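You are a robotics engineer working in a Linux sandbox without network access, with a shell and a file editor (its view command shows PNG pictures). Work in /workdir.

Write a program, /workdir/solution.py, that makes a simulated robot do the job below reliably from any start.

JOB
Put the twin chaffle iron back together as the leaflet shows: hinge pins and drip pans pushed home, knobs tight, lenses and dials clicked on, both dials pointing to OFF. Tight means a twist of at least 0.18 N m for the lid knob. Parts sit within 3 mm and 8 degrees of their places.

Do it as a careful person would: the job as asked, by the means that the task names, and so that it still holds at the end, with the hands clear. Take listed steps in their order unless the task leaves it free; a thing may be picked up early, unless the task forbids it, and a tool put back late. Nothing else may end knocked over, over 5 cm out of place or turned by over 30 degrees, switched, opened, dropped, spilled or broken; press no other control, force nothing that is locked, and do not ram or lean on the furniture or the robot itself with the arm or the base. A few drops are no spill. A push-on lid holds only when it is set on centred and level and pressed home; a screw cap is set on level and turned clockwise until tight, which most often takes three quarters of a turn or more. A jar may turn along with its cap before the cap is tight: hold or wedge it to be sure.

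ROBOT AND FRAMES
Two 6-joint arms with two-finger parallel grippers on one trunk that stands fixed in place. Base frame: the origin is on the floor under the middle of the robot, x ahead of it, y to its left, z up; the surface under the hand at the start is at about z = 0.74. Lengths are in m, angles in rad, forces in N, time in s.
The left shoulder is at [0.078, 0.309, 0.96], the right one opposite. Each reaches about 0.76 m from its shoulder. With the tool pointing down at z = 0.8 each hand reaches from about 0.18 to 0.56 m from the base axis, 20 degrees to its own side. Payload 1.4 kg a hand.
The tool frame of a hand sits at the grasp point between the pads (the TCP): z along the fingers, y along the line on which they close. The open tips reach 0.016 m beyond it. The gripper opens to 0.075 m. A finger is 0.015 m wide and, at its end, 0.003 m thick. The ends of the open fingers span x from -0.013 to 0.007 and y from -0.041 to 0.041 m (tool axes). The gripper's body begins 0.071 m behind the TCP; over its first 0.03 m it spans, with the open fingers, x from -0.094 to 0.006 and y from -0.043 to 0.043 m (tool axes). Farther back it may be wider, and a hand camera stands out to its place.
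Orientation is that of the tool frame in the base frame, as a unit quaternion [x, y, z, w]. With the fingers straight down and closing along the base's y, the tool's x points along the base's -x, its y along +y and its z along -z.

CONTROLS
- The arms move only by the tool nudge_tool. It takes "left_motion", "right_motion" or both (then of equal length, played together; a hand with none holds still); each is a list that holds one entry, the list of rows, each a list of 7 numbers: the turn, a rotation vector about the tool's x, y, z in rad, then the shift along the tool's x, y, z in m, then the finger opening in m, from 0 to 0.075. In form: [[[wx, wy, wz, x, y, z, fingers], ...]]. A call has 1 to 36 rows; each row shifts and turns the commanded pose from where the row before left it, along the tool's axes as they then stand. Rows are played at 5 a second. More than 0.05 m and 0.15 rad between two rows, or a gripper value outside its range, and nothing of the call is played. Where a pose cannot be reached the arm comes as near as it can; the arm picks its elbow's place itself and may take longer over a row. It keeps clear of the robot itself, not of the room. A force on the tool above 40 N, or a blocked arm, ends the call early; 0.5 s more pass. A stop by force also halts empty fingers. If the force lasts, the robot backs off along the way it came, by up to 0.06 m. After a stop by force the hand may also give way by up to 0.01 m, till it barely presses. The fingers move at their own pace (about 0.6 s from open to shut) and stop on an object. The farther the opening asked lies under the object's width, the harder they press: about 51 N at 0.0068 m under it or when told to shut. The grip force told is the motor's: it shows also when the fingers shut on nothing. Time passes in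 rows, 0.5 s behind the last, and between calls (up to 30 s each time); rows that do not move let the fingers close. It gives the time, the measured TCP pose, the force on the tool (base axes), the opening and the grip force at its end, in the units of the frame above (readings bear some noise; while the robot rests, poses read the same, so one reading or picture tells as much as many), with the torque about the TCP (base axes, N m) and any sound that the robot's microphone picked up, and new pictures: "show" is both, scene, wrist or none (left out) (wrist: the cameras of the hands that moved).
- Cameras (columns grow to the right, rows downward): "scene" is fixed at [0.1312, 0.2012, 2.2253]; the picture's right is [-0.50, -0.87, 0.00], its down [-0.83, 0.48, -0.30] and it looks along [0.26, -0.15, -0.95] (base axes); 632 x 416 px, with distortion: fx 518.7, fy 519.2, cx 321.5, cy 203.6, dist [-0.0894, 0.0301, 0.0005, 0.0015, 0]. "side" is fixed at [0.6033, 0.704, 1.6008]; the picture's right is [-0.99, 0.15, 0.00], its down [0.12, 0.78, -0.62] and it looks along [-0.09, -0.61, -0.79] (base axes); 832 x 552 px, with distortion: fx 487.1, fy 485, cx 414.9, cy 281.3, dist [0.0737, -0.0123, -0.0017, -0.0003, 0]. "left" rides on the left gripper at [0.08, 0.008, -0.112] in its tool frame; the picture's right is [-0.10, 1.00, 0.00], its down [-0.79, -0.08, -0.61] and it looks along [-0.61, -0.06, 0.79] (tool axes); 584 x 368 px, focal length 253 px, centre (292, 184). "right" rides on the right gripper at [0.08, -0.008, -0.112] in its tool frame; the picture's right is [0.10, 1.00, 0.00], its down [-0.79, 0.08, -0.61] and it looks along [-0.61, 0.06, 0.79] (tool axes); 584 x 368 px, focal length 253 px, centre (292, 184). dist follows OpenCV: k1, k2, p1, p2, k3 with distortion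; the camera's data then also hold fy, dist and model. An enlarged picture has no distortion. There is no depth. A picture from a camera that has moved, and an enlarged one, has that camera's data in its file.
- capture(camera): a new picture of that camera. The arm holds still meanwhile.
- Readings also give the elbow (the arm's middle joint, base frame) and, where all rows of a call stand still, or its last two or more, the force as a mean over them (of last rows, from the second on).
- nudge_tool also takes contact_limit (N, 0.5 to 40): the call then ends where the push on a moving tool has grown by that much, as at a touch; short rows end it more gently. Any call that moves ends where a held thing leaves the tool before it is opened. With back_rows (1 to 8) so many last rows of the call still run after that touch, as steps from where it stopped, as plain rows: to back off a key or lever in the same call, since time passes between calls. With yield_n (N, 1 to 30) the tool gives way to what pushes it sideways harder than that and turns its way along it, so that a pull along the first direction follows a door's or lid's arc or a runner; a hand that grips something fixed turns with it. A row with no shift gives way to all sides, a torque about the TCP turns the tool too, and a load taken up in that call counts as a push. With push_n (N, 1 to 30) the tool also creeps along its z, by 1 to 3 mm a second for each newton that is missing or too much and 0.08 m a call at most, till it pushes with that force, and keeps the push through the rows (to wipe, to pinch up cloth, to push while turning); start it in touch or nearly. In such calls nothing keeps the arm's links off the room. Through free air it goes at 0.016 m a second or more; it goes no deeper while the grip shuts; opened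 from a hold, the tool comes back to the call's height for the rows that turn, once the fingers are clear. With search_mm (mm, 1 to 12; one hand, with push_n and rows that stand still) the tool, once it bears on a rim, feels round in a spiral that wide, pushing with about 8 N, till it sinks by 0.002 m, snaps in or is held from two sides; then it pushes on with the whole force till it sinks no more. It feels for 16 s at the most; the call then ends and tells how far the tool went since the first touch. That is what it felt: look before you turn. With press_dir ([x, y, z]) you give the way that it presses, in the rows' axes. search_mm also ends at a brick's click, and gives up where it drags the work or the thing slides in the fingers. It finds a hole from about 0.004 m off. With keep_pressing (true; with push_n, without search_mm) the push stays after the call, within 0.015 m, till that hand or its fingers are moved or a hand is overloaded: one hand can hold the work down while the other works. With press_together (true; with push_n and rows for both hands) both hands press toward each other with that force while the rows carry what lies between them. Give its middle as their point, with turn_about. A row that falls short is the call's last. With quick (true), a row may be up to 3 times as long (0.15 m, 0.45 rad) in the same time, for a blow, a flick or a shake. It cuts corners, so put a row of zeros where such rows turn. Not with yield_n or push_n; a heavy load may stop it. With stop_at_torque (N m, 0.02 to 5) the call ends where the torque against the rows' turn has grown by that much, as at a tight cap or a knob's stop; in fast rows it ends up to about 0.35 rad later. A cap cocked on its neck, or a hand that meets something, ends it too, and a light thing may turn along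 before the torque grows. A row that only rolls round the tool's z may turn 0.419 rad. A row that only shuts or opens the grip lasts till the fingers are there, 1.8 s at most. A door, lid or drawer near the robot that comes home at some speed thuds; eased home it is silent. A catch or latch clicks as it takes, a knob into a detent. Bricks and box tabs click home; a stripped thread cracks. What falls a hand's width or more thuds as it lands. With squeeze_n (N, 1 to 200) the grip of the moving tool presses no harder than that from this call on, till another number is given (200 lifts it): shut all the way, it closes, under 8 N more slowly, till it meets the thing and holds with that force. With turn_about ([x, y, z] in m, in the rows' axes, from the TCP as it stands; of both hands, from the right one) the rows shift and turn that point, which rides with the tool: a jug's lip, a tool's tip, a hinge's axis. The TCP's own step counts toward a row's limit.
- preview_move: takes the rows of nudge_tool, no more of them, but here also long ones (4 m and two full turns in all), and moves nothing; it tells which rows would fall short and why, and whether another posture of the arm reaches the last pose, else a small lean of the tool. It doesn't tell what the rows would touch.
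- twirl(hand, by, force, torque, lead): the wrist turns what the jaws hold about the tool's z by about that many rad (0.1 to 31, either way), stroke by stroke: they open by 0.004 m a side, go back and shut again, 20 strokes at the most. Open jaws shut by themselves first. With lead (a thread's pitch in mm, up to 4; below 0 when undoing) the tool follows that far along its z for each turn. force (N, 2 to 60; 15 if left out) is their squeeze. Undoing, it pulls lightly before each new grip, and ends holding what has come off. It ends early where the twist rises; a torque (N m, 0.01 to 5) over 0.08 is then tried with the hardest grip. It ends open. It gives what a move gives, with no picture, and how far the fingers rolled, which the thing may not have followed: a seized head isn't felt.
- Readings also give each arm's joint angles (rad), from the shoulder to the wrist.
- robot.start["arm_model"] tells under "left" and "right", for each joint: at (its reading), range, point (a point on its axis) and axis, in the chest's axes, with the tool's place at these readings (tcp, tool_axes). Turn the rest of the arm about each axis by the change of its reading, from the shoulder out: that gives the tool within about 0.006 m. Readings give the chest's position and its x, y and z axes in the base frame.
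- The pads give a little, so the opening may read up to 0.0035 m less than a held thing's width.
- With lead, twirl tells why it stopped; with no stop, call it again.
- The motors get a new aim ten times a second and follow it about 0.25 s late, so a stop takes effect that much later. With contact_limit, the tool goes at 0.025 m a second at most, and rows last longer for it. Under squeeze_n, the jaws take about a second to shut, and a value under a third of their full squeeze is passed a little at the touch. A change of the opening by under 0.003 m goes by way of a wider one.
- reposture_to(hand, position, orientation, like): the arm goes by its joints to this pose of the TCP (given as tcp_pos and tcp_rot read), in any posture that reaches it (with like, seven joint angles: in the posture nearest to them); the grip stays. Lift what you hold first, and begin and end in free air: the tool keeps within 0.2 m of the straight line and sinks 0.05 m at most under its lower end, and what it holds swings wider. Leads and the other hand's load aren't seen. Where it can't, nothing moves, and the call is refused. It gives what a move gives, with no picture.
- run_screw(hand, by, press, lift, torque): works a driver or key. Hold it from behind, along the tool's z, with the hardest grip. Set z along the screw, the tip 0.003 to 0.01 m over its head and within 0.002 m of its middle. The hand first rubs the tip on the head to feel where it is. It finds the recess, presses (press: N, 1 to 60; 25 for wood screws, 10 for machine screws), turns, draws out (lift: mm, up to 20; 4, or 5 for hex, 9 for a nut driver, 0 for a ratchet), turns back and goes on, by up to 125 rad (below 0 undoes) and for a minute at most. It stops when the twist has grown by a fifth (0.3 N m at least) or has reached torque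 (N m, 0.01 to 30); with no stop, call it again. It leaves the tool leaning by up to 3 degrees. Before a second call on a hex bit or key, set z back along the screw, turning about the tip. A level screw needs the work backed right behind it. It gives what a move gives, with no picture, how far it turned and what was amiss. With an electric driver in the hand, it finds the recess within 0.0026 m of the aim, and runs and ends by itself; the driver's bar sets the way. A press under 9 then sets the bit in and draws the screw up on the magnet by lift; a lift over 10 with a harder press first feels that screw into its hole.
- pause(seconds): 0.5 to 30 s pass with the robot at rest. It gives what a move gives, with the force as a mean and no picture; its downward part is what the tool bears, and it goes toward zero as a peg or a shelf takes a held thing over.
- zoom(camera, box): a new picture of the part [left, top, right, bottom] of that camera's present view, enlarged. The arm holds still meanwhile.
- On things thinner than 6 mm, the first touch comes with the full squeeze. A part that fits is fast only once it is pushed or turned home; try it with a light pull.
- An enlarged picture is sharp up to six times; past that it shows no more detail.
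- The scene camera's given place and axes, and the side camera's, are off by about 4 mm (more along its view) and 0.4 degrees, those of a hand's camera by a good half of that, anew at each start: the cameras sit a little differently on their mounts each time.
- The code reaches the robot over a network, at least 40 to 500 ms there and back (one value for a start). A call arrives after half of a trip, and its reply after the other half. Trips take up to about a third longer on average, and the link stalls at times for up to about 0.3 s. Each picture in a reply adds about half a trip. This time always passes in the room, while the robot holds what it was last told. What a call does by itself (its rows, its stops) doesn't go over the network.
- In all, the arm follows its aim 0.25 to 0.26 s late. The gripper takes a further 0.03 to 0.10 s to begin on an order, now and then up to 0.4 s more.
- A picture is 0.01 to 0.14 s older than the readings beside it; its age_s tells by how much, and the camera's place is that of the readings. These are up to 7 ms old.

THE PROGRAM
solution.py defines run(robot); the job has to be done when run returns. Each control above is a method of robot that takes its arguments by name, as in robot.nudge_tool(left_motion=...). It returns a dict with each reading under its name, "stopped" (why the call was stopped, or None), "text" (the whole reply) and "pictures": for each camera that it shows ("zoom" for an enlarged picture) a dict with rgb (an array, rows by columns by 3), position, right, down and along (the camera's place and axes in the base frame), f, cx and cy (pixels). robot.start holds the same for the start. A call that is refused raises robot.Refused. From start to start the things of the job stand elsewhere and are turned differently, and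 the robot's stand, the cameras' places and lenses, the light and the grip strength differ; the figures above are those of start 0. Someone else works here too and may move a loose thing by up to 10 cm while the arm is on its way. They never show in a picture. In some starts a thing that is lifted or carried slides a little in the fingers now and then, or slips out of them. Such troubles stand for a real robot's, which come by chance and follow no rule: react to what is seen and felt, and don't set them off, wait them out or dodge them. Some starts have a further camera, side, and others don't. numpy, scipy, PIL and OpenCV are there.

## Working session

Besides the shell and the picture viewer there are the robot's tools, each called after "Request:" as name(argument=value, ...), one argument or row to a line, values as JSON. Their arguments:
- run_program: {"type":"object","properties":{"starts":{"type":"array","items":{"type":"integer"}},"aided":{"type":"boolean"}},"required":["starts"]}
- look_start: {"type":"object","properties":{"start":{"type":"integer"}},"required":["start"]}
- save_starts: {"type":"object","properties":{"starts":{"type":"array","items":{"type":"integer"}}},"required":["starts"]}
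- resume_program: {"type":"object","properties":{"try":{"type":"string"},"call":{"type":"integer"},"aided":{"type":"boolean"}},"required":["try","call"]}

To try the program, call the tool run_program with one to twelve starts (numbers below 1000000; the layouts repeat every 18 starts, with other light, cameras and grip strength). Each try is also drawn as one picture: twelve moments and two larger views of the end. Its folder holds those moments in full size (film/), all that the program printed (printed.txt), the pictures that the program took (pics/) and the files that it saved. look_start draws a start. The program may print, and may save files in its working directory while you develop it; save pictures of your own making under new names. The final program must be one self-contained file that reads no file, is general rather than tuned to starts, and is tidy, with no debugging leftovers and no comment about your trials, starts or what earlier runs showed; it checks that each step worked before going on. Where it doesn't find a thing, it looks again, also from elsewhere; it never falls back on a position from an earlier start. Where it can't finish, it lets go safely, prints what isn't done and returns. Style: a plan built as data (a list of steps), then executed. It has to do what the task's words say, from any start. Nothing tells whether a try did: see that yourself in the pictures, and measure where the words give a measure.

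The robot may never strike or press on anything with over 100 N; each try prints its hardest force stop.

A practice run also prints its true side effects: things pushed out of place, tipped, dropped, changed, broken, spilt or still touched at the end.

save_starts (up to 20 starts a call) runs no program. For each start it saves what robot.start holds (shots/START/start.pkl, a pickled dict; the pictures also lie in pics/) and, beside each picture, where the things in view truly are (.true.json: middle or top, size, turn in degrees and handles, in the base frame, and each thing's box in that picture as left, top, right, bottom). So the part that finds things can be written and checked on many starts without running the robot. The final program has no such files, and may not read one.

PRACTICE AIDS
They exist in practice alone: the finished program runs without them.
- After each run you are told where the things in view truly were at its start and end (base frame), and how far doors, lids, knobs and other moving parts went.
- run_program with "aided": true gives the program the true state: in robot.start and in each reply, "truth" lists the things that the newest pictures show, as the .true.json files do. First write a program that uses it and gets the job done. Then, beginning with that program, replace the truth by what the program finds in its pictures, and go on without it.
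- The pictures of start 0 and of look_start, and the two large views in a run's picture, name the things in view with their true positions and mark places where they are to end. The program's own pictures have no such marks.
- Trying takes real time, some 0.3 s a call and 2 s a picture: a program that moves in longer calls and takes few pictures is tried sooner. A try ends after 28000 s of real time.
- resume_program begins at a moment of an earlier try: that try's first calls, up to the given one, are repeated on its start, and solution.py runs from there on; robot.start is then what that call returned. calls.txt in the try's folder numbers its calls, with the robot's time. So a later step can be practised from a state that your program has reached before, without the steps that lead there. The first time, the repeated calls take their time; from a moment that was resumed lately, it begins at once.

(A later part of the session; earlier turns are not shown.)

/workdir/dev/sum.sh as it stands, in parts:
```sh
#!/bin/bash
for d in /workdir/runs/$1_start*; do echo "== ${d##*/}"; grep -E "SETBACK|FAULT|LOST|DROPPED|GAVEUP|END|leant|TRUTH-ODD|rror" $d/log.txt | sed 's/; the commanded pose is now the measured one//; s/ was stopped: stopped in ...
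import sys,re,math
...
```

```bash
cd /workdir; cat src/e_arm.py src/i_hand.py
```

```text
# ---------------------------------------------------------------- one arm

STIFFNESS = np.array([80.0, 80.0, 80.0, 10.0, 10.0, 10.0])
WIDE = 0.075


def quaternion_turn(quaternion):
    x, y, z, w = quaternion
    return rotation(unit([x, y, z]) * 2 * math.atan2(math.sqrt(x * x + y * y + z * z), w))


def turn_quaternion(matrix):
    vector = rotation_vector(matrix)
    angle = np.linalg.norm(vector)
    return [*(unit(vector) * math.sin(angle / 2)), math.cos(angle / 2)]


def weight_torques(side, joints):
    """Rough torques (N m) that the arm's own weight puts on its joints."""
    pose, points, axes = chain(side, joints)
    masses = np.array([0.0, 1.3, 1.0, 0.45, 0.4, 0.65])
    middles = np.vstack([(points[:4] + points[1:5]) / 2, points[4] + np.outer((0.02, 0.08), pose[:3, 2])])
    beyond = np.cumsum(masses[::-1])[::-1]
    moment = np.cumsum((middles * masses[:, None])[::-1], 0)[::-1] - points * beyond[:, None]
    return 9.81 * (moment[:, 0] * axes[:, 1] - moment[:, 1] * axes[:, 0])


class Calibration:
    """Where the tool truly is for given joint readings: a Kalman filter over the arm's hidden errors.

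    The state holds, for each joint, an offset, a sag under weight, a scale error, play and a passing
    error, and then the errors of the arm's foot and of the tool's seat.
    """
    MIDDLE = np.array([0.0, 0.4, 1.6, 0.7, 1.57, 0.0])
    JOINTS, PASSING, FOOT, SEAT = slice(0, 30), slice(24, 30), slice(30, 36), slice(36, 42)
    DRIFT = np.array([1.0, 1.0, 1.0, 1.8, 1.8, 1.8]) * 1e-3

    def __init__(self, side):
        self.side, self.state, self.way = side, np.zeros(42), np.zeros(6)
        self.state[6:24] = np.array([0, 0.7, 0, 5, 5, 0, 0, -1, 0, 0, -5, 0, -2.3, -0.5, -0.2, -0.3, -0.7, -0.4]) * 1e-3
        self.cover = np.diag(np.r_[[0.03] * 6, 0, 1e-3, 2e-3, 5e-3, 4e-3, 2e-3, [4e-3] * 6, [6e-4] * 6,
                                   self.DRIFT, [6e-3] * 3, 6e-3, 0.015, 6e-3, [2e-3] * 3, [5e-3] * 3] ** 2)

    def terms(self, joints):
        return np.hstack([np.diag(t) for t in (np.ones(6), weight_torques(self.side, joints),
                                                joints - self.MIDDLE, self.way, np.ones(6))])

    def errors(self, joints):
        return self.terms(joints) @ self.state[self.JOINTS]

    def ends(self):
        foot = shift(shoulder(self.side))
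        return twisted(foot, self.state[self.FOOT]) @ inverse(foot), twisted(np.eye(4), self.state[self.SEAT])

    def tool(self, joints):
        """The true tool pose and how it changes with the state."""
        foot, seat = self.ends()
        pose, points, axes = chain(self.side, joints + self.errors(joints))
        slope = np.hstack([jacobian(points, axes, pose[:3, 3]) @ self.terms(joints),
                           carry_twist(pose[:3, 3] - shoulder(self.side)), np.kron(np.eye(2), pose[:3, :3])])
        return foot @ pose @ seat, slope

    def true_joints(self, poses):
        foot, seat = self.ends()
        return solve_joints(self.side, inverse(foot) @ poses @ inverse(seat))

    def room(self, poses):
        """The room to spare, for the joints and from the robot's body, at each of these true tool poses."""
        true = self.true_joints(poses)
        read = true - self.errors(self.MIDDLE)
        room = np.minimum(joint_room(true), joint_room(read))
        near = (room > 0) & (poses[..., 0, 3] < 0.42)
        gaps = np.minimum(body_gap(poses[near]) + 3 * MM, body_gap(chain(self.side, read[near])[0]) - 3 * MM)
        room[near] = np.minimum(room[near], 10 * gaps)
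        return room

    def joints(self, pose):
        """The joint readings at which the tool is truly at this pose."""
        true = self.true_joints(pose)
        return true - self.errors(true - self.errors(true))

    def take_up_play(self, change):
        self.way = np.clip(self.way + change / 3e-3, -1, 1)

    def moved(self, distance):
        """The passing errors are forgotten as the joints move on."""
        keep = np.ones(42)
        keep[self.PASSING] = 0.9 * math.exp(-distance / 0.4)
        self.state *= keep
        self.cover *= np.outer(keep, keep)
        self.cover[self.PASSING, self.PASSING] += np.diag(self.DRIFT ** 2 * (1 - keep[self.PASSING] ** 2))

    def update(self, joints, seen, info):
        """Takes in a tool pose that was seen with this information matrix."""
        before = self.state.copy()
        for _ in range(3):
            pose, slope = self.tool(joints)
            gain = self.cover @ slope.T @ np.linalg.solve(info @ slope @ self.cover @ slope.T + np.eye(6), info)
            self.state = before + gain @ (twist_between(pose, seen) + slope @ (self.state - before))
        self.cover -= gain @ slope @ self.cover
        self.cover = 0.5 * (self.cover + self.cover.T) + np.diag(np.r_[[2e-4] * 6, np.zeros(36)] ** 2)


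class Lag:
    """How far the joints stay behind their commands: a Kalman filter over their sags, their frictions and the load's weight."""
    SCATTER = np.diag([0.9e-3, 3e-3, 1.3e-3, 1.8e-3, 0.8e-3, 1e-3]) ** 2
    WOBBLE = spread(0.55, 0.11)
    DRIFT = np.diag(np.r_[0.5, 1.5, 1.5, 1.5, 0.5, 0.5, [0.2] * 6, 0] * 1e-3) ** 2

    def __init__(self):
        self.state = np.array([0, -2, -1.5, 0, 0, 0, 3.7, 13.5, 7.5, 6, 4.3, 5.5, 0]) * 1e-3
        self.cover = np.diag(np.array([1, 3, 3, 3, 1, 1, 1, 2, 2, 2, 1, 1, 0]) * 1e-3) ** 2

    def weigh(self, newtons, doubt):
        self.cover[-1] = self.cover[:, -1] = 0
        self.state[-1], self.cover[-1, -1] = newtons, doubt ** 2

    def learn(self, terms, lags, going, slope):
        """Takes in the lags of the joints that were going; the slope is that of the tool's pose by the joints."""
        noise = np.linalg.inv(slope.T @ np.linalg.solve(self.WOBBLE, slope) + np.eye(6) / 0.04 ** 2) + self.SCATTER
        terms, miss = terms[going], (lags - terms @ self.state)[going]
        trust = np.linalg.inv(terms @ self.cover @ terms.T + noise[going][:, going])
        gain = self.cover @ terms.T @ trust / max(1.0, miss @ trust @ miss / 15)
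        self.state += gain @ miss
        self.cover -= gain @ terms @ self.cover


class Arm:
    """Moves one arm in true poses, allowing for its hidden errors, soft joints and friction."""
    STILL = np.array([0.6, 1.0, 1.2, 2.0, 2.0, 3.0]) * 1e-3

    def __init__(self, robot, name):
        self.robot, self.name, self.side = robot, name, 1 if name == "left" else -1
        self.calibration, self.lag = Calibration(self.side), Lag()
        self.opening, self.joints, self.burden, self.heard = WIDE, None, np.zeros(3), ""
        self.read(robot.start)
        self.aim, self.in_step, self.jolted = self.joints.copy(), False, False

    def read(self, reply):
        pose = shift(np.array(reply[self.name + "_tcp_pos"], float))
        pose[:3, :3] = quaternion_turn(reply[self.name + "_tcp_rot"])
        joints = np.array(reply[self.name + "_joint angles"], float)[[0, 1, 3, 4, 5, 6]]
        rough, points, axes = chain(self.side, joints)
        slope, trust = jacobian(points, axes, rough[:3, 3]), np.array([100, 100, 100, 2, 2, 2.0])
        joints += np.linalg.solve(slope.T * trust @ slope + np.eye(6), slope.T * trust @ twist_between(rough, pose))
        if self.joints is not None:
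            self.calibration.moved(np.linalg.norm(joints - self.joints))
        self.joints, self.reply, self.width = joints, reply, float(reply[self.name + "_width"])

    @property
    def pose(self):
        return self.calibration.tool(self.joints)[0]

    def fall_in_step(self, joints):
        """Goes to these joint angles by an absolute move, after which the commanded pose is known."""
        pose = chain(self.side, joints)[0]
        self.read(self.robot.reposture_to(hand=self.name, position=pose[:3, 3].tolist(),
                                          orientation=[float(v) for v in turn_quaternion(pose[:3, :3])],
                                          like=np.insert(joints, 2, 0.0).tolist()))
        self.aim, self.in_step, self.jolted = joints.copy(), True, False

    def play(self, aims, opening=None, **options):
        """Plays commanded joint angles, a row each. A stop is a setback, and leaves the commanded pose only roughly known."""
        self.opening = self.opening if opening is None else float(np.clip(opening, 0, WIDE))
        rows, last, before = [], self.aim, chain(self.side, self.aim)[0]
        for aim in np.clip(aims, JOINT_LOW + 0.003, JOINT_HIGH - 0.003):
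            step = np.abs(aim - last)
            size = twist_between(before, chain(self.side, aim)[0])
            count = math.ceil(max(np.linalg.norm(size[:3]) / 0.044, np.linalg.norm(size[3:]) / 0.135, step.max() / 0.25, 1))
            for share in np.arange(1, count + 1) / count:
                pose = chain(self.side, last + share * (aim - last))[0]
                change = inverse(before) @ pose
                rows.append([*rotation_vector(change[:3, :3]).tolist(), *change[:3, 3].tolist(), self.opening])
                before = pose
            last = aim
        for first in range(0, len(rows), 36):
            more = options if first + 36 >= len(rows) else {}
            self.read(self.robot.nudge_tool(**{self.name + "_motion": [rows[first:first + 36]]}, **more))
            self.heard += "".join(row for row in self.reply["text"].splitlines() if row.startswith("heard"))
            short = "out of reach" in self.reply["text"]
            if self.reply["stopped"] or short:
                self.aim, self.jolted = self.joints.copy(), True
                self.in_step = "now the measured one" in str(self.reply["stopped"])
                if self.reply["stopped"] or np.abs(last - self.joints).max() > 0.12:
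                    raise Setback(f"the {self.name} arm was stopped: {self.reply['stopped'] or 'out of reach'}")
                return
        self.aim = last

    def yielding(self, joints, wrench, at):
        """How far the commanded joints must lead to put this force and torque on a point (in tool axes)."""
        pose, points, axes = chain(self.side, joints)
        return jacobian(points, axes, apply(pose, at)).T @ wrench / STIFFNESS

    def lag_terms(self, joints, ways):
        return np.c_[np.eye(6), np.diag(ways), self.yielding(joints, np.r_[UP, 0, 0, 0], self.burden)]

    def follow(self, poses, wrench=None, at=(0, 0, 0), **options):
        """Passes true tool poses, a row each, leading each joint by its lag in the way that it goes.

        A wrench, built up over the first rows, presses on a point given in tool axes. With none the arm is
        in free air, and its lag is learnt.
        """
        if not self.in_step:
            self.fall_in_step(self.joints + self.lag.state[:6])
        aims, start, reached, ways = [], self.joints, self.joints, np.zeros(6)
        for i, pose in enumerate(poses):
            change = self.calibration.joints(pose) - reached
            going = np.abs(change) > self.STILL
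            self.calibration.take_up_play(going * change)
            ways = np.where(going, np.sign(change), ways)
            reached = np.where(going, self.calibration.joints(pose), reached)
            push = 0 if wrench is None else self.yielding(reached, wrench, at) * min((i + 1) / min(len(poses), 6), 1)
            aims.append(reached + self.lag_terms(reached, ways) @ self.lag.state + push)
        self.play(aims + aims[-1:], **options)
        self.lag.cover += Lag.DRIFT * min(0.02 + np.linalg.norm(self.joints - start), 1)
        if wrench is None and apart(self.pose, poses[-1]) > 0.03:
            raise Setback(f"the {self.name} arm is held back")
        if wrench is None and ways.any() and not self.jolted:
            pose, points, axes = chain(self.side, self.joints)
            self.lag.learn(self.lag_terms(self.joints, ways), self.aim - self.joints, ways != 0, jacobian(points, axes, pose[:3, 3]))


# ---------------------------------------------------------------- an arm with its camera, among the things

TIPS = np.array([0.0, 0.0, 0.016])


def raised(pose, height):
    return shift(0, 0, height) @ pose


def backed(tools, distance):
    """Tool poses drawn back upward in the plane of their fingers."""
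    out = tools.copy()
    out[..., :3, 3] += distance * unit(UP - tools[..., :3, 1] * tools[..., 2:3, 1])
    return out


class Hand(Arm):
    """Travels clear of the things, looks at them, and keeps track of the part that it holds."""
    MOUNTS = {1: (-0.4966, -0.5477, 1.6011), -1: (-0.5332, -0.4838, 1.4148)}
    FINGERS_BOX = [146, 110, 438, 294]

    def __init__(self, robot, name, world):
        super().__init__(robot, name)
        self.world, self.load, self.held, self.table_colour = world, None, None, np.zeros(3, np.float32)
        self.mount = twisted(shift(0.0796, 0.0078 * self.side, -0.1118), np.r_[0, 0, 0, self.MOUNTS[self.side]])
        self.rest = shift(shoulder(self.side)) @ turn(2, 1.3 * self.side) @ shift(0.22, 0, 0.04) @ POINTING_DOWN

    def read(self, reply):
        super().read(reply)
        if getattr(self, "load", None):
            self.load.pose = self.pose @ self.held

    @property
    def solid(self):
        return hand_shape(min(self.width, WIDE)), self.pose

    def balls(self, opening):
        balls = hand_balls(opening)
        if self.load:
            corners = apply(self.held, self.load.kind.shape.hull)
            balls = np.vstack([balls, np.c_[corners, np.full(len(corners), 3 * MM)]])
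        return balls

    def wrist_gaps(self, tools, solids):
        """For each tool pose, how far the motor that stands out from the wrist is from the table and these solids."""
        _, points, axes = chain(self.side, self.calibration.true_joints(tools))
        return self.world.clearances(points[:, 4] + 0.065 * self.side * axes[:, 4], solids, 0.08) - 0.045

    def travel(self, goal, opening=None, margin=0.012):
        """Goes to a pose, up at first and down at last, and no higher than it takes to clear all things."""
        balls = self.balls(max(self.width, opening or 0))
        start, end = self.calibration.true_joints(np.array([self.pose, goal]))
        count = 2 + math.ceil(np.abs(end - start) @ (0.5, 0.4, 0.3, 0.15, 0.12, 0.08) / 0.034)
        foot, seat = self.calibration.ends()
        path = np.array([foot @ chain(self.side, start + (end - start) * share)[0] @ seat
                         for share in 0.5 - 0.5 * np.cos(np.linspace(0, math.pi, count))])
        lifts, solids = np.zeros(count), self.world.solids(self.load)
        for _ in range(30):
            poses = path.copy()
            poses[:, 2, 3] += lifts
            close = np.minimum(self.world.gaps(poses, balls, solids), self.wrist_gaps(poses, solids)) < margin
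            close |= body_gap(poses) < 0.028
            if not close.any():
                break
            lifts += 0.008 * close
            lifts = np.minimum(np.maximum.accumulate(lifts), np.maximum.accumulate(lifts[::-1])[::-1])
        else:
            raise Setback("there is no free way")
        path[:, 2, 3] += np.max([np.pad(lifts, 2, "edge")[i:i + count] for i in range(5)], axis=0)
        self.follow([*self.steps(self.pose, path[0]), *path, *self.steps(path[-1], goal)], opening=opening)

    @staticmethod
    def steps(start, end, length=0.018):
        """Poses along a line that slow down toward its end."""
        twist = twist_between(start, end)
        count = 2 + int(1.6 * max(np.linalg.norm(twist[:3]), 0.15 * np.linalg.norm(twist[3:])) / length)
        return [twisted(start, twist * math.sin(0.5 * math.pi * i / (count + 0.5)) / math.sin(0.5 * math.pi * count / (count + 0.5)))
                for i in range(1, count + 1)]

    def glide(self, goal, length=0.012, **options):
        self.follow(self.steps(self.pose, goal, length), **options)

    def settle(self, goal, within):
        """Glides to a pose and corrects until the fingertips read as being there."""
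        for _ in range(3):
            self.glide(goal, 0.006)
            if np.linalg.norm(apply(goal, TIPS) - apply(self.pose, TIPS)) < within:
                break

    def grip(self, opening, **options):
        if not self.in_step:
            self.fall_in_step(self.joints + self.lag.state[:6])
        self.play([self.aim], opening, **options)

    @property
    def empty(self):
        """Whether fingers that were told to shut have nothing between them."""
        return self.width < 8 * MM

    @property
    def parked(self):
        return apart(self.pose, self.rest) < 0.05

    def park(self):
        if not self.parked:
            self.travel(self.rest, margin=0.025)
        if self.jolted:
            self.fall_in_step(self.aim)

    def doubt(self, point):
        """The covariance of the hand's pose, as a twist about this point."""
        pose, slope = self.calibration.tool(self.joints)
        return carried(slope @ self.calibration.cover @ slope.T, pose[:3, 3], point)

    def look(self):
        """Takes a picture; the table's speckles in it correct the arm's calibration."""
        view = View(self.robot.capture(camera=self.name)["pictures"][self.name], self.pose @ self.mount)
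        eye = view.pose[:3, 3]
        bare = ~view.covered([self.solid, *self.world.solids()], 5)
        fit = self.world.map.locate(view, 4 * self.doubt(eye) + spread(1, 0.3), bare)
        if fit:
            seen = fit.pose @ inverse(self.mount)
            cover = carried(fit.cover + spread(0.3, 0.08), eye, seen[:3, 3])
            self.calibration.update(self.joints, seen, np.linalg.inv(cover))
            bare &= self.world.table_mask(view)
            self.table_colour = np.median(Colours.features(view.rgb[None, bare > 0][:, ::5])[0], 0)
            self.read(self.reply)
        view.pose, view.hiding = self.pose @ self.mount, [self.solid]
        note("located", view, bool(fit))
        return view

    def close_views(self, points):
        """A wide picture and an enlarged one of these points."""
        view = self.look()
        box = zoom_box(view, np.clip(view.project(points)[0], 0, view.size), 4)
        return [view, View(self.robot.zoom(camera=self.name, box=box)["pictures"]["zoom"], view.pose, view.hiding)]

    def lookouts(self):
        """Poses spread over the hand's half of the table."""
        for reach, swing, heading, tilt in ((0.33, 0, 0, 0), (0.42, -0.4, 0.4, 15), (0.45, 0.2, -0.7, 30), (0.36, -0.3, -1.3, 0),
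                                            (0.48, -0.1, -0.1, 25)):
            place = shoulder(self.side) + reach * np.array([math.cos(swing), self.side * math.sin(swing), 0])
            yield shift(*place[:2], TABLE + 0.15) @ hand_turn(heading * self.side, tilt * DEG)

    def get_bearings(self):
        """Measures the camera's mount on the fingers, then the arm's errors from a few poses over the table."""
        for i, pose in enumerate(self.lookouts()):
            self.travel(pose, WIDE, 0.029)
            if i == 0:
                view = View(self.robot.zoom(camera=self.name, box=self.FINGERS_BOX)["pictures"]["zoom"], self.mount)
                fit = fit_pose([view], hand_shape(WIDE), np.eye(4), spread((1.5, 1.5, 4), 0.25, self.mount))
                self.mount = inverse(fit.pose) @ self.mount if fit.seen > 0.3 else self.mount
            self.look()

    def see(self, thing, views, shift_mm, turn_deg):
        """Fits a thing that does not move with the hand; the result holds in the hand's present reckoning."""
        cover = spread(shift_mm, turn_deg) + self.doubt(thing.pose[:3, 3])
        return self.world.fit(thing, views, thing.pose, cover)

    def see_load(self, views, shift_mm, turn_deg):
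        """Fits the held part, which may have shifted along and turned about the tool's axes by so much."""
        cover = carried(spread(shift_mm, turn_deg, self.pose), apply(self.pose, (0, 0, 0.01)), self.load.pose[:3, 3])
        return self.world.fit(self.load, views, self.load.pose, cover)

    def hold(self, thing, pose):
        self.load, self.held, thing.pose = thing, inverse(self.pose) @ pose, pose
        self.burden = self.held[:3, 3]

    def unload(self):
        self.load = None
        self.lag.weigh(0, 0)
```

```bash
cd /workdir; for s in 45 46 49 50 51 58 59 61 52 53 48 47; do echo "== $s"; grep -E "MOVE.*base|  drag|short|dragged|SETBACK bring|press .*stopped|follow .*stopped" runs/041_start$s/log.txt | sed 's/; the commanded pose is now the measured one//' | cut -c1-230 | head -30; done
```

```text
== 45
MOVE t=210 base ('left', 53.0, [0.53, -0.008], 'DRAG', 14, 'tilt', 35, ([0.49, 0.11], 0))
  drag 43.0 54.0 [-40.  119.7   0. ]
  short [ 7.  17.4 -0. ] 9.27
    press l t=375 n=5 err [ -5.7 -22.6  11.9  -4.9   1.2  -4.6] lag [0. 0. 0. 0. 0. 0.] F [-2.  0.  5.] w=5.7 stopped in row 7 (left hand): the arm was blocked
  SETBACK bring the base within reach the left arm was stopped: stopped in row 7 (left hand): the arm was blocked t=375 call=161
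MOVE t=392 base None
  drag 4.1 42.0 [-78.9 -61.4   0. ]
  short [-2.  -1.6  0. ] -0.1
  dragged [-76.9 -59.4  -0.3  -0.   -0.1   0. ]
  drag 2.6 18.0 [-100.     2.8    0. ]
  short [-2.   0.2  0. ] -0.12
  dragged [-97.8   2.9  -0.4  -0.1  -0.2   0.1]
== 46
MOVE t=206 base ('right', 32.5, [0.527, -0.114], 'DRAG', 15, 'tilt', 40, ([0.53, 0.05], 0))
  drag 43.8 54.0 [ -0.3 159.9   0. ]
    press r t=371 n=27 err [-15.4  63.4  30.2   9.2  -3.5   7.1] lag [0. 0. 0. 0. 0. 0.] F [1. 2. 0.] w=0.0 stopped in row 23 (right hand): the held thing left the tool
  SETBACK bring the base within reach the right arm was stopped: stopped in row 23 (right hand): the held thing left the tool t=371 call=156
MOVE t=391 base ('right', 13.7, [0.533, -0.048], 'DRAG', 15, 'tilt', 40, ([0.53, 0.05], 0))
  drag 43.2 54.0 [ -0. 100.   0.]
    press r t=452 n=17 err [  1.6 -43.6   4.2  -9.7   0.3  -1.8] lag [0. 0. 0. 0. 0. 0.] F [ 2. -0. -2.] w=41.9 stopped in row 18 (right hand): the arm was blocked
  SETBACK bring the base within reach the right arm was stopped: stopped in row 18 (right hand): the arm was blocked t=452 call=193
MOVE t=473 base ('left', 14.2, [0.536, 0.004], 'DRAG', 20, 'tilt', 65, ([0.54, 0.04], 0))
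  drag 43.6 54.0 [ 0. 40.  0.]
  short [ 2.1 13.5 -0. ] 2.04
    press l t=538 n=4 err [ -2.9 -12.8   3.3  -1.8  -0.5  -1.8] lag [0. 0. 0. 0. 0. 0.] F [-8.  2.  6.] w=40.2 stopped in row 6 (left hand): the arm was blocked
  SETBACK bring the base within reach the left arm was stopped: stopped in row 6 (left hand): the arm was blocked t=538 call=233
MOVE t=557 base ('left', 19.3, [0.533, 0.029], 'DRAG', 14, 'tilt', 35, ([0.57, 0.05], 0))
  drag 42.7 54.0 [40. 20.  0.]
  short [16.   8.2 -0. ] 0.67
  short [ 2.1  2.1 -0. ] 0.84
  dragged [41.5 16.8  0.6  0.5 -0.3 -0.7]
MOVE t=644 base None
   REACH ["right hand out of reach, approached as far as the arm can: row 1 (row 1: the arm can't take that pose from this posture; short by 0.0 m and 0.052 rad)"]
== 49
MOVE t=182 base ('left', 52.6, [0.536, 0.065], 'DRAG', 14, 'tilt', 35, ([0.44, -0.12], 0))
  drag 42.9 54.0 [ -99.9 -179.6    0. ]
    press l t=385 n=34 err [-22.5 -43.6  17.1  -7.9   0.2  -5.7] lag [0. 0. 0. 0. 0. 0.] F [ 2. -1. -0.] w=0.1 stopped in row 28 (left hand): the held thing left the tool
  SETBACK bring the base within reach the left arm was stopped: stopped in row 28 (left hand): the held thing left the tool t=385 call=172
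MOVE t=405 base ('right', 44.2, [0.477, -0.032], 'DRAG', 11, 'tilt', 20, ([0.44, -0.09], 0))
  drag 43.4 54.0 [-40. -60.   0.]
  short [ -7.9 -13.7  -0. ] 0.46
    press r t=518 n=4 err [ 3.5  9.2  2.5  1.8 -0.7  0.3] lag [0. 0. 0. 0. 0. 0.] F [-1. -1.  7.] w=42.6 stopped in row 7 (right hand): the arm was blocked
  SETBACK bring the base within reach the right arm was stopped: stopped in row 7 (right hand): the arm was blocked t=518 call=227
MOVE t=534 base None
  drag 4.5 28.0 [-90.4  42.7   0. ]
  short [-0.5  0.3  0. ] -0.29
  dragged [-90.5  42.4  -0.9   0.2   0.1   0.2]
  drag 2.3 30.0 [-99.8  -6.    0. ]
  short [-0.9 -0.1  0. ] -0.21
  dragged [-98.9  -5.5  -0.6   0.   -0.5   0.2]
== 50
MOVE t=187 base ('right', 24.6, [0.577, -0.167], 'DRAG', 15, 'tilt', 40, ([0.54, -0.17], 0))
  drag 43.5 54.0 [-40.1   0.3   0. ]
  short [-8.6  1.7  0. ] -0.33
    press r t=257 n=3 err [13.8 -3.   0.3 -0.4 -2.9 -0.4] lag [0. 0. 0. 0. 0. 0.] F [-2.  0.  0.] w=42.9 stopped in row 7 (right hand): the arm was blocked
  SETBACK bring the base within reach the right arm was stopped: stopped in row 7 (right hand): the arm was blocked t=257 call=116
MOVE t=275 base ('right', 22.5, [0.551, -0.17], 'DRAG', 28, 'tilt', 0, ([0.51, -0.19], 0))
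  drag 43.9 54.0 [-40. -20.   0.]
  short [-12.6  -5.4  -0. ] 0.71
    press r t=335 n=4 err [ 9.8  3.2  2.7  0.1 -2.2  0.4] lag [0. 0. 0. 0. 0. 0.] F [-1. -0.  3.] w=42.9 stopped in row 7 (right hand): the arm was blocked
  SETBACK bring the base within reach the right arm was stopped: stopped in row 7 (right hand): the arm was blocked t=335 call=157
MOVE t=352 base None
  drag 1.8 18.0 [-98.6 -16.8   0. ]
  short [-1.1 -0.3  0. ] -0.47
  dragged [-97.4 -16.2  -0.9  -0.   -0.2  -0.1]
== 51
MOVE t=199 base ('right', 49.1, [0.526, 0.013], 'DRAG', 14, 'tilt', 35, ([0.41, -0.17], 0))
  SETBACK bring the base within reach the right arm was stopped: stopped in row 1 (right hand): the force on the tool passed its limit at 40 N (the readings are from after the stop) t=285 call=132
MOVE t=374 base ('right', 39.1, [0.527, 0.013], 'DRAG', 14, 'tilt', 35, ([0.41, -0.17], 0))
  drag 43.4 54.0 [-120. -180.    0.]
  short [-0.2 -6.6 -0. ] 1.55
  dragged [-118.4 -167.8    2.7    2.5   -0.9   -0.3]
MOVE t=542 base None
  drag 4.4 14.0 [-42.6 -90.5   0. ]
  short [0.7 0.2 0. ] -3.2
  dragged [-43.4 -90.3  -3.5  -0.    0.4  -0.3]
== 58
MOVE t=179 base ('right', 18.0, [0.591, -0.069], 'DRAG', 38, 'tilt', 50, ([0.55, -0.03], 0))
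  drag 44.4 54.0 [-39.8  40.5   0. ]
  short [-19.7  19.1  -0. ] 6.46
  short [ 66.8 -55.1  -0. ] 15.58
    press r t=286 n=16 err [-66.   56.   14.6   6.6  10.    8.3] lag [0. 0. 0. 0. 0. 0.] F [ 0. -1.  0.] w=0.0 stopped in row 1 (right hand): the held thing left the tool
  SETBACK bring the base within reach the right arm was stopped: stopped in row 1 (right hand): the held thing left the tool t=286 call=134
MOVE t=304 base None
== 59
MOVE t=312 base ('right', 67.1, [0.561, -0.013], 'DRAG', 14, 'tilt', 35, ([0.52, -0.13], 0))
  drag 43.0 54.0 [ -40.5 -120.1    0. ]
  short [  4.9 -15.7   0. ] -1.63
    press r t=432 n=4 err [-3.5 10.7  0.9  2.   0.7  1.8] lag [0. 0. 0. 0. 0. 0.] F [-4. -1.  4.] w=42.7 stopped in row 6 (right hand): the arm was blocked
  SETBACK bring the base within reach the right arm was stopped: stopped in row 6 (right hand): the arm was blocked t=432 call=200
MOVE t=449 base None
  drag 4.1 14.0 [-74.1  67.2   0. ]
  short [-0.1  0.1  0. ] -1.18
  dragged [-74.1  66.7  -1.7   0.    0.1   0. ]
  drag 4.9 20.0 [-94.6  32.3   0. ]
  short [1.  0.7 0. ] -1.57
  dragged [-96.1  30.7  -1.8   0.2   0.4  -0.1]
  drag 2.0 18.0 [-99.9  -4.7   0. ]
  short [0.9 0.6 0. ] -2.42
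  dragged [-101.2   -4.6   -2.8    0.1    0.     0.2]
== 61
MOVE t=176 base ('right', 48.9, [0.537, -0.121], 'DRAG', 12, 'tilt', 25, ([0.48, -0.18], 0))
  drag 42.9 54.0 [-59.9 -60.2   0. ]
  short [-5.1 -9.7  0. ] -1.46
    press r t=267 n=3 err [ 2.   7.3  0.5  1.4 -0.4  0.6] lag [0. 0. 0. 0. 0. 0.] F [-3. -1.  5.] w=42.7 stopped in row 7 (right hand): the arm was blocked
  SETBACK bring the base within reach the right arm was stopped: stopped in row 7 (right hand): the arm was blocked t=267 call=134
MOVE t=282 base None
  drag 0.1 18.0 [-99.2  12.9   0. ]
  short [ 0.6 -0.1  0. ] -3.23
  dragged [-99.9  13.6  -3.9   0.1   0.4  -0.1]
  drag 2.2 18.0 [-98.1  19.5   0. ]
  short [-1.7  0.7 -0. ] 0.26
  dragged [-96.5  19.7  -0.6   0.1  -0.6  -0.1]
  drag 2.4 18.0 [-98.4  17.8   0. ]
  short [-2.1 -0.2 -0. ] 0.01
  dragged [-96.6  17.1  -0.5  -0.1  -0.2   0.3]
== 52
MOVE t=213 base ('right', 23.8, [0.55, -0.011], 'DRAG', 14, 'tilt', 35, ([0.51, -0.01], 0))
  drag 42.8 54.0 [-40.3  -0.    0. ]
  short [-5.7 -1.2  0. ] -2.43
  dragged [-29.7  -0.9  -0.6   1.1  -1.8  -0.6]
MOVE t=397 base ('right', 17.6, [0.523, -0.013], 'DRAG', 13, 'tilt', 30, ([0.48, -0.01], 0))
  drag 43.0 54.0 [-40.  -0.   0.]
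  short [-8.6 -0.3  0. ] -0.74
  short [-2.  -0.6  0. ] -0.97
  dragged [-32.6  -1.2   0.8   1.   -1.   -1.4]
MOVE t=520 base None
== 53
MOVE t=231 base ('right', 34.1, [0.525, -0.069], 'DRAG', 12, 'tilt', 25, ([0.52, -0.23], 0))
  drag 43.2 54.0 [  -0.4 -160.4    0. ]
  short [ -2.1 -12.7  -0. ] 0.86
  short [-1.1 -4.2 -0. ] 1.34
  dragged [   1.  -155.5    2.2    0.9   -0.2    0.5]
MOVE t=454 base None
== 48
    follow r t=170 n=34 err [-132.8 -165.7  -51.9   -5.9    6.9   32.7] lag [0. 0. 0. 0. 0. 0.] F [ 3.  0. -1.] w=0.0 stopped in row 17 (right hand): the held thing left the tool
MOVE t=304 base None
  drag 4.5 28.0 [-99.2 -12.8   0. ]
  short [ 1.3 -0.5  0. ] -1.91
  dragged [-100.8  -11.5   -2.6   -0.1    0.4   -0.2]
  drag 2.2 18.0 [-99.8   6.4   0. ]
  short [-2.  -0.9  0. ] -0.24
  dragged [-97.9   8.9  -0.7   0.   -0.3  -0. ]
== 47
MOVE t=180 base ('left', 22.7, [0.528, -0.023], 'DRAG', 14, 'tilt', 35, ([0.53, 0.08], 0))
  drag 42.9 54.0 [-0.1 99.4  0. ]
  short [ 1.1 29.2 -0. ] 6.01
    press l t=283 n=6 err [ 4.6 85.9 -0.2 12.1  1.6  8.8] lag [0. 0. 0. 0. 0. 0.] F [ 0. -2.  1.] w=0.0 stopped in row 8 (left hand): the held thing left the tool
  SETBACK bring the base within reach the left arm was stopped: stopped in row 8 (left hand): the held thing left the tool t=283 call=136
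MOVE t=300 base None
    press l t=2045 n=3 err [-4.7  2.3 -1.   0.4  1.3 -0.1] lag [0. 0. 0. 0. 0. 0.] F [-1.  0. -0.] w=0.2 stopped in row 4 (left hand): the arm was blocked (hand on something outside)
  drag 0.3 30.0 [-89.1  45.4   0. ]
  short [-7.7 -1.4 -0. ] 9.21
  dragged [-79.5  47.1  10.3   0.1  -2.6   0.1]
  drag 2.2 18.0 [-89.1  45.4   0. ]
  short [-1.8  1.5  0. ] -1.14
  dragged [-87.3  42.8  -1.4   0.1  -0.1  -0.1]
```

```bash
cd /workdir; cat src/j_planner.py
```

```text
# ---------------------------------------------------------------- choosing hands, grips and stopovers

@dataclass
class Move:
    """A hand takes a thing to the stopover or, with none, to its seat, by one of its usual grips or of those given."""
    cost: float
    hand: Hand
    thing: Thing
    grip: int
    stopover: np.ndarray = None
    grips: Grips = None

    @property
    def dragged(self):
        return self.grips is not None and self.grips is self.thing.kind.drags


def cheapest(moves):
    return min((move for move in moves if np.isfinite(move.cost)), key=lambda move: move.cost, default=None)


def sample(costs, below, most):
    """The ranks of so many costs at most, picked evenly from those below a bound."""
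    ranks = np.flatnonzero(costs < below)
    return ranks[np.random.default_rng(0).permutation(len(ranks))[:most]]


def swept(shape, *poses):
    """The solid that a shape fills on a straight way through these poses."""
    zone = Shape(1)
    zone.solid(np.vstack([apply(pose, shape.hull) for pose in poses]) / MM)
    return zone, np.eye(4)


def seatings(step):
    """Poses in the base's frame at which a part may be let go, each with a cost."""
    rolls = {0: 0, 60: 1, -60: 1, 30: 4, -30: 4, 15: 4, -15: 4, 45: 4, -45: 4} if step.kind is PIN else {0: 0}
    shorts = (6, 12, 18) if step.finish == "shove" else (0,)
    return [(raised(step.short_of(short * MM, roll * DEG), MM * (step.kind is PAN)), cost + short / 8)
            for roll, cost in rolls.items() for short in shorts]


def touches(point, way, depth):
    """Poses at which the shut fingertips, reaching this deep below a point, touch it when they come along the way.

    A pose costs more the higher up on the fingers the touch is.
    """
    family = fingertips([point / MM - (0, 0, depth / MM)])
    z, least, most, thick = np.array(FINGER)[::-1].T
    cuts = np.linspace(16, -30, 24)
    outline = np.vstack([np.c_[np.interp(cuts, z, x), side * np.interp(cuts, z, y), cuts]
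                         for x, y in ((least, 0 * thick + 3), (most, thick)) for side in (1, -1)]) * MM
    points = apply(family.poses, outline) - point
    ahead = np.where(points[..., 2] < depth, points @ way, -1)
    family.poses[:, :3, 3] -= np.outer(ahead.max(1), way)
    family.costs += (ahead.max(1) - np.where(points[..., 2] < 0, ahead, -1).max(1)) / (2 * MM)
    return family


class Planner:
    """Rates tool poses by costs, which are infinite for those that cannot be taken, and picks the cheapest."""

    def __init__(self, world, hands):
        self.world, self.hands, self.shunned = world, hands, []

    def reach_costs(self, hand, tools):
        """The cost for being near a joint's end or like a pose at which something went wrong."""
        room = np.minimum(hand.calibration.room(tools), hand.calibration.room(backed(tools, 0.02)) + 0.03)
        costs = np.where(room > 0.007, (0.14 / np.maximum(room, 0.007)) ** 2, np.inf)
        for pose in self.shunned:
            unlike = np.linalg.norm(tools[..., :3, :3] - pose[:3, :3], axis=(-2, -1))
            costs += 8 * np.exp(-(unlike / 0.35) ** 2) * (np.linalg.norm(tools[..., :2, 3] - pose[:2, 3], axis=-1) < 0.04)
        return costs

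    def gap_costs(self, tools, openings, solids, costs):
        """Adds the cost for being near the table or these solids, and for having the camera's view blocked by them."""
        costs = costs + np.zeros(len(tools))
        for opening in np.unique(openings):
            pick = np.flatnonzero(np.isfinite(costs) & (openings == opening))
            gaps = self.world.gaps(tools[pick], hand_balls(min(opening, WIDE)), solids, 5 * MM) / MM
            costs[pick] += np.where(gaps > -3.5, np.interp(gaps, (-3.5, -1.5, 0.3, 1, 2, 5), (400, 60, 8, 2.5, 1, 0)), np.inf)
        pick = np.isfinite(costs)
        costs[pick] += np.interp(self.world.gaps(tools[pick], LINE_OF_SIGHT, solids, 5 * MM) / MM, (-8, 4), (5, 0))
        return costs

    def costs(self, hand, tools, openings, solids, costs=0.0):
        costs = self.gap_costs(tools, openings, solids, costs + self.reach_costs(hand, tools))
        pick = np.flatnonzero(np.isfinite(costs))
        costs[pick[hand.wrist_gaps(tools[pick], solids) < 0.01]] = np.inf
        return costs

    def take_costs(self, hand, thing, pose, costs=0.0, zones=()):
        grips = thing.kind.grips
        return self.costs(hand, pose @ grips.poses, grips.openings, [*self.world.solids(thing), *zones], costs + grips.costs)

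    def best_take(self, thing):
        return cheapest(Move(costs.min(), hand, thing, costs.argmin())
                        for hand in self.hands for costs in [self.take_costs(hand, thing, thing.pose)])

    # ---- seats

    def seat_costs(self, hand, step, seats, grips, widths, solids):
        """Costs of putting a part on each of these seats with the grip of the same rank, over the whole way in."""
        base = self.world.base.pose
        entries = step.seat[:3, 3] - step.way * (step.entry + 4) * MM
        starts = seats.copy()
        starts[:, :3, 3] += np.outer((entries - seats[:, :3, 3]) @ step.way, step.way)
        costs = 0.5 * self.costs(hand, base @ starts @ grips, widths, solids)
        return self.costs(hand, base @ seats @ grips, widths + PLAY, solids, costs)

    def best_seat_costs(self, hand, step, solids):
        """For each grip of a step's part, the cost of its best way into the seat."""
        grips = step.kind.grips
        costs = np.min([cost + self.seat_costs(hand, step, np.tile(seat, (len(grips.poses), 1, 1)), grips.poses, grips.widths, solids)
                        for seat, cost in seatings(step)], axis=0)
        return costs if step.kind.repeat else np.tile(costs.reshape(len(ANY), -1).min(0), len(ANY))

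    def best_seat(self, hand, step, near=None):
        """The best seat for the part as the hand now holds it; one that is turned little from a given pose."""
        yaws = [0] if step.kind.repeat else np.arange(0, 360, 5) * DEG
        seats, costs = map(np.array, zip(*[(seat @ turn(2, yaw), cost) for seat, cost in seatings(step) for yaw in yaws]))
        if near is not None:
            costs = costs + 10 * np.linalg.norm((self.world.base.pose @ seats - near)[:, :3, :3], axis=(1, 2))
        costs = costs + self.seat_costs(hand, step, seats, inverse(hand.held), np.full(len(seats), hand.width),
                                        self.world.solids(hand.load))
        if np.isinf(costs.min()):
            raise Setback(f"the {step} cannot be put in from this grip")
        return seats[costs.argmin()]

    def best_push(self, thing, point, way, distance, depth):
        """The hand and its first pose for pushing a thing at this point by this distance along the way."""
        family, best = touches(point, way, depth), []
        for hand in self.hands:
            costs = family.costs
            for along in (-8 * MM, distance / 2, distance + 3 * MM):
                costs = self.costs(hand, shift(along * way) @ family.poses, family.widths, self.world.solids(thing), costs)
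            best.append(Move(costs.min(), hand, thing, costs.argmin()))
        best = cheapest(best)
        if best is None:
            raise Setback(f"the {thing.step} cannot be pushed")
        note("push", best.hand.name, round(best.cost, 1), round(distance / MM, 1))
        return best.hand, family.poses[best.grip]

    def best_stroke(self, thing):
        """The hand and the row of grips, in a round thing's frame, by which it is turned clockwise farthest at a time."""
        grips, best = thing.kind.grips, []
        for hand in self.hands:
            costs = self.costs(hand, thing.pose @ grips.poses, grips.widths + 4 * PLAY, self.world.solids(thing), grips.costs)
            for count in range(3, 16):
                runs = (np.arange(len(ANY))[:, None] - np.arange(count)) % len(ANY)
                runs = np.arange(len(costs)).reshape(len(ANY), -1)[runs].swapaxes(1, 2).reshape(-1, count)
                scores = costs[runs].max(1) + costs[runs].mean(1) + 40 / (count - 1)
                best.append(Move(scores.min(), hand, thing, runs[scores.argmin()]))
        best = cheapest(best)
        if best is None:
            raise Setback(f"the {thing.step} cannot be turned")
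        note("stroke", best.hand.name, round(best.cost, 1), len(best.grip))
        span = (len(best.grip) - 1) * 10
        return best.hand, turn(2, -np.linspace(0, span, math.ceil(span / 7.4) + 1) * DEG) @ grips.poses[best.grip[0]]

    def viewpoints(self, thing):
        """Hands with poses from which they see a thing from above, the best first and each from another side."""
        top = apply(thing.pose, thing.kind.shape.hull).max(0)[2]
        family, choices = grips((np.r_[thing.pose[:2, 3], top + 0.04] / MM, 60, ANY, 0, 0)), []
        for hand in self.hands:
            costs = self.costs(hand, family.poses, family.widths, self.world.solids(), family.costs)
            choices += [(cost, hand, pose) for cost, pose in zip(costs, family.poses) if cost < 20]
        while choices:
            _, hand, pose = min(choices, key=lambda choice: choice[0])
            yield hand, pose
            choices = [choice for choice in choices if choice[2][:3, 1] @ pose[:3, 1] < 0.6]

    # ---- moves over the table

    def lane(self, step):
        """The room that a part and the hand need before the seat."""
        base = self.world.base.pose
        return swept(step.kind.shape, base @ step.seat, base @ shift(-step.way * (step.entry + 50) * MM) @ step.seat)

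    def stopovers(self, thing, zones):
        """Poses on the table where the thing would stand well clear of the edge, of these zones and of all else."""
        x, y, yaw = mesh(np.arange(0.2, 0.66, 0.02), np.arange(-0.6, 0.61, 0.025), np.arange(0, 360, 20) * DEG).T
        poses = flat_pose(x, y, TABLE, yaw)
        corners = thing.kind.shape.hull[:, :2]
        corners = np.vstack([corners[ConvexHull(corners).vertices], [0, 0]])
        free = np.zeros((500, 800), np.uint8)
        cv2.fillConvexPoly(free, ((self.world.top + (0, 0.8)) / (2 * MM))[:, ::-1].astype(np.int32), 1)
        for shape, pose in (*self.world.solids(thing), *zones, *(self.lane(step) for step in PLAN if step.kind is PAN)):
            cv2.fillConvexPoly(free, cv2.convexHull(((apply(pose, shape.hull)[:, 1::-1] + (0.8, 0)) / (2 * MM)).astype(np.int32)), 0)
        room = cv2.distanceTransform(free, cv2.DIST_L2, 3) * 2 * MM
        outline = np.vstack([corners, 0.5 * (corners + np.roll(corners, 1, 0)), 0.5 * corners])
        cells = ((apply(poses, np.c_[outline, np.zeros(len(outline))])[..., :2] + (0, 0.8)) / (2 * MM)).astype(int)
        return poses[sample(-room[cells[..., 0], cells[..., 1]].min(1), -0.02, 700)]

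    def via_stopover(self, thing, takes, gives, zones=()):
        """Good first carries to a stopover, given each hand's costs for taking and for seating by each grip."""
        poses, grips = self.stopovers(thing, zones), thing.kind.grips

        def quick(table):
            """For each stopover, the cost by reach alone."""
            best = np.full(len(poses), np.inf)
            for hand, costs in table.items():
                few = sample(costs, min(costs.min() + 10, 1e3), 30)
                best = np.minimum(best, (costs[few] + self.reach_costs(hand, poses[:, None] @ grips.poses[few])).min(1, initial=np.inf))
            return best

        way = 6 * np.linalg.norm(poses[:, :3, 3] - thing.pose[:3, 3], axis=1)
        bounds, moves = quick(takes) + np.minimum(quick(gives), 50 + 50 * poses[:, 0, 3]) + way, []
        for i in np.argsort(bounds)[:40]:
            if np.isinf(bounds[i]) or sum(move.cost < 50 for move in moves) > 8:
                break
            onward = min(self.take_costs(hand, thing, poses[i], costs, zones).min() for hand, costs in gives.items())
            for hand, costs in takes.items():
                costs = self.take_costs(hand, thing, poses[i], costs - grips.costs)
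                moves.append(Move(8 + costs.min() + min(onward, 50 + 50 * poses[i, 0, 3]) + way[i], hand, thing, costs.argmin(), poses[i]))
        return moves

    def leanings(self, thing, grip, opening):
        """The two most upright poses, each with a cost, at which a thing in this grip touches the table at the origin."""
        poses = hand_turn(0, np.arange(-90, 91, 5) * DEG) @ inverse(grip)
        corners = apply(poses, thing.kind.shape.hull)
        poses[:, :3, 3] -= np.c_[corners.mean(1)[:, :2], corners[..., 2].min(1)]
        costs = self.gap_costs(raised(poses @ grip, TABLE), np.full(len(poses), opening), [], 25 * np.arccos(np.clip(poses[:, 2, 2], -1, 1)))
        return [(costs[i], poses[i]) for i in np.argsort(costs)[:2]]

    def release(self, hand, thing, grip, opening, poses):
        """The cost of the best of these poses for letting go of a thing in this grip, and that pose."""
        way = 20 * np.linalg.norm((poses - thing.pose)[:, :3, 3], axis=1)
        costs = self.costs(hand, poses @ grip, np.full(len(poses), opening), self.world.solids(thing), way)
        return costs.min(), poses[costs.argmin()]

    def turnovers(self, thing, zones):
        """Carries after which a tumbled thing is let go on the table, as nearly upright as can be."""
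        holds, places, moves = thing.kind.holds, self.stopovers(thing, zones), []
        for hand in self.hands:
            takes = self.costs(hand, thing.pose @ holds.poses, holds.openings, self.world.solids(), holds.costs)
            choices = [(takes[grip] + cost, grip, pose) for grip in sample(takes, takes.min() + 30, 150)
                       for cost, pose in self.leanings(thing, holds.poses[grip], holds.openings[grip])]
            for cost, grip, pose in sorted(choices, key=lambda choice: choice[0])[:12]:
                more, pose = self.release(hand, thing, holds.poses[grip], holds.openings[grip], places @ pose)
                moves.append(Move(8 + cost + more, hand, thing, grip, pose, holds))
        return moves

    def best_aside(self, thing, zones):
        """The carry that takes a thing to the table outside these zones, or None."""
        takes = {hand: self.take_costs(hand, thing, thing.pose) for hand in self.hands}
        moves = self.via_stopover(thing, takes, dict.fromkeys(self.hands, 0 * thing.kind.grips.costs), zones)
        if thing.askew and thing.step is None and all(move.cost > 30 for move in moves):
            moves += self.turnovers(thing, zones)
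        return cheapest(moves)

    def best_rest(self, hand):
        """The pose on the table in which the held part is best set down; upright if that can be."""
        thing, grip, opening = hand.load, inverse(hand.held), hand.width + 2 * PLAY
        places = self.stopovers(thing, ())
        for _, lean in [(0, np.eye(4)), *self.leanings(thing, grip, opening)]:
            cost, pose = self.release(hand, thing, grip, opening, places @ lean)
            if np.isfinite(cost):
                return pose
        raise Setback(f"there is no room to set the {thing.kind.name} down")

    def drag_costs(self, hand, thing, solids):
        """The cost of each of a thing's drags, and the way toward the hand's shoulder; shut fingertips have to hook the thing."""
        drags, way = thing.kind.drags, unit((shoulder(hand.side) - thing.pose[:3, 3]) * (1, 1, 0))
        tools = thing.pose @ drags.poses
        costs = drags.costs + self.reach_costs(hand, tools)
        hooks = np.flatnonzero(np.isfinite(costs) & (drags.widths == 0))
        tips = np.array([apply(tools[hooks], TIPS[None])[:, 0] + length * way for length in np.arange(0, 0.05, 0.002)])
        gaps = thing.kind.shape.distance(apply(inverse(thing.pose), tips.reshape(-1, 3))).reshape(len(tips), -1)
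        costs[hooks[gaps.min(0) > 2.5 * MM]] = np.inf
        costs[np.argsort(costs)[2500:]] = np.inf
        return self.gap_costs(tools, drags.openings, [thing.solid, *solids], costs), way

    def drags(self, thing):
        """Ways to slide a thing over free table to where it is easier to grip."""
        drags, solids, moves = thing.kind.drags, self.world.solids(thing), []
        rim = thing.kind.shape.hull * (1, 1, 0) + (0, 0, 8 * MM)
        for hand in self.hands:
            starts, way = self.drag_costs(hand, thing, solids)
            few = np.argsort(starts)[:min(40, np.isfinite(starts).sum())]
            for length, angle in mesh((0.04, 0.07, 0.1), np.arange(0, 360, 20) * DEG) if len(few) else ():
                path = np.array(line(thing.pose, shift(length * rotation(angle * UP) @ way) @ thing.pose, 6))
                if self.world.gaps(path, np.c_[rim, np.zeros(len(rim))], solids).min() > 6 * MM:
                    costs = starts[few] + 60 * abs(np.linalg.norm(path[-1, :2, 3] - shoulder(hand.side)[:2]) - 0.45)
                    for pose in path[[2, 5]]:
                        costs = costs + self.costs(hand, raised(pose, 3 * MM) @ drags.poses[few], 0 * few, solids) / 4
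                    if np.isfinite(costs.min()):
                        onward = min(25, *(self.take_costs(other, thing, path[-1]).min() for other in self.hands))
                        moves.append(Move(12 + costs.min() + onward, hand, thing, few[costs.argmin()], path[-1], drags))
        return moves

    def best_move(self, step, things):
        """The next move that brings one of the things toward the step's seat, or None if none can be moved."""
        seat, moves = (self.world.base.pose @ step.seat)[:3, 3], []
        gives = {thing: {hand: self.best_seat_costs(hand, step, self.world.solids(thing)) for hand in self.hands} for thing in things}
        takes = {thing: {hand: self.take_costs(hand, thing, thing.pose) for hand in self.hands} for thing in things}
        for thing, hand in itertools.product(things, self.hands):
            costs = takes[thing][hand] + gives[thing][hand] + 10 * np.linalg.norm(thing.pose[:3, 3] - seat)
            moves.append(Move(costs.min(), hand, thing, costs.argmin()))
        if all(move.cost > 16 for move in moves):
            for move in [move for thing in things for move in self.via_stopover(thing, takes[thing], gives[thing])]:
                move.cost += 10 * np.linalg.norm(move.stopover[:3, 3] - seat)
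                moves.append(move)
        if step.kind.drags and all(move.cost > 35 for move in moves):
            moves += [move for thing in things if thing.step is None for move in self.drags(thing)]
        return cheapest(moves)

    # ---- where the base stands

    def seat_trouble(self, step):
        """A function that gives the cost of a step's best way in if the base were slid by a given shift."""
        base, grips = self.world.base.pose, step.kind.grips
        solids = [self.world.base.solid, *((done.kind.shape, base @ done.seat) for done in PLAN[:PLAN.index(step)])]
        seats, costs = map(np.array, zip(*seatings(step)))
        tools = ((base @ seats)[:, None] @ grips.poses).reshape(-1, 4, 4)
        costs = costs[:, None] + self.gap_costs(raised(grips.poses, TABLE), grips.openings, [], grips.costs)
        costs = self.gap_costs(tools, np.tile(grips.widths + PLAY, len(seats)), solids, costs.ravel())
        few = sample(costs, costs.min() + 6, 250)
        back = shift(-base[:3, :3] @ step.way * step.entry * MM)
        return lambda slide: min((costs[few] + self.reach_costs(hand, slide @ tools[few])
                                  + 0.5 * self.reach_costs(hand, slide @ back @ tools[few])).min() for hand in self.hands)

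    def take_trouble(self, thing):
        """A function that gives the cost of getting hold of a thing if the base, with its lids on, were slid by a given shift."""
        base, grips, choices = self.world.base.pose, thing.kind.grips, []
        iron = [self.world.base.solid, *((step.kind.shape, base @ step.seat) for step in PLAN if step.kind in (TEAL, YELLOW))]
        for hand in self.hands:
            costs = self.costs(hand, thing.pose @ grips.poses, grips.openings, self.world.fixed, grips.costs)
            few = sample(costs, 40, 60)
            choices.append((thing.pose @ grips.poses[few], costs[few]))
            if thing.kind.drags and thing.pose[0, 3] > base[0, 3]:
                costs, way = self.drag_costs(hand, thing, self.world.fixed)
                few = sample(costs, costs.min() + 8, 60)
                choices.append((shift(0.045 * way) @ thing.pose @ thing.kind.drags.poses[few], costs[few] + 8))
        tools, costs = map(np.concatenate, zip(*choices))
        balls = hand_balls(grips.openings[0])

        def trouble(slide):
            gaps = self.world.gaps(raised(tools, 0.03), balls, [(shape, raised(slide @ pose, 0.03)) for shape, pose in iron])
            return (costs + np.interp(gaps / MM, (0, 4, 10, 22), (100, 25, 8, 0))).min(initial=np.inf)

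        return trouble

    def best_slide(self, steps):
        """The drag of the base after which the seats of these steps and all parts are best in reach; None if it may stay."""
        base, drags = self.world.base, BASE.drags
        troubles = {step: self.seat_trouble(step) for step in steps}
        troubles.update({thing: self.take_trouble(thing) for thing in self.world.loose()})

        def worry(key, slide):
            return min(max(troubles[key](slide) - 4, 0) ** 2 / 8, 100)

        now = {key: worry(key, np.eye(4)) for key in troubles}
        note("trouble", [(key.kind.name, round(float(value))) for key, value in now.items() if value > 0.5])
        hindrance = {thing: 5 + getattr(self.best_take(thing), "cost", np.inf) for thing in self.world.loose()}
        choices, best = [], Move(sum(now.values()), None, base, 0)
        for slide in [shift(x, y, 0) for x, y in mesh(np.arange(-0.16, 0.05, 0.02), np.arange(-0.24, 0.25, 0.02)) if math.hypot(x, y) > 0.03]:
            in_way = self.world.within(swept(BASE.shape, base.pose, slide @ base.pose))
            cost = 10 + 30 * np.linalg.norm(slide[:3, 3]) + sum(hindrance[thing] for thing in in_way)
            if cost < best.cost and all(BASE.shape.distance(apply(inverse(slide @ base.pose) @ pose, np.linspace(*shape.hull[[0, 4]], 20))).min()
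                                        > 0.02 for shape, pose in self.world.fixed):
                choices.append((cost, slide, in_way))
        for cost, slide, in_way in sorted(choices, key=lambda choice: choice[0]):
            for key in sorted(now, key=now.get, reverse=True):
                if cost < best.cost and key not in in_way:
                    cost += worry(key, slide)
            for hand in self.hands if cost < best.cost else ():
                costs = sum(self.reach_costs(hand, pose @ drags.poses) for pose in (base.pose, slide @ base.pose)) + drags.costs
                best = cheapest([best, Move(cost + costs.min(), hand, base, costs.argmin(), slide @ base.pose, drags)])
        return best if best.hand else None
```

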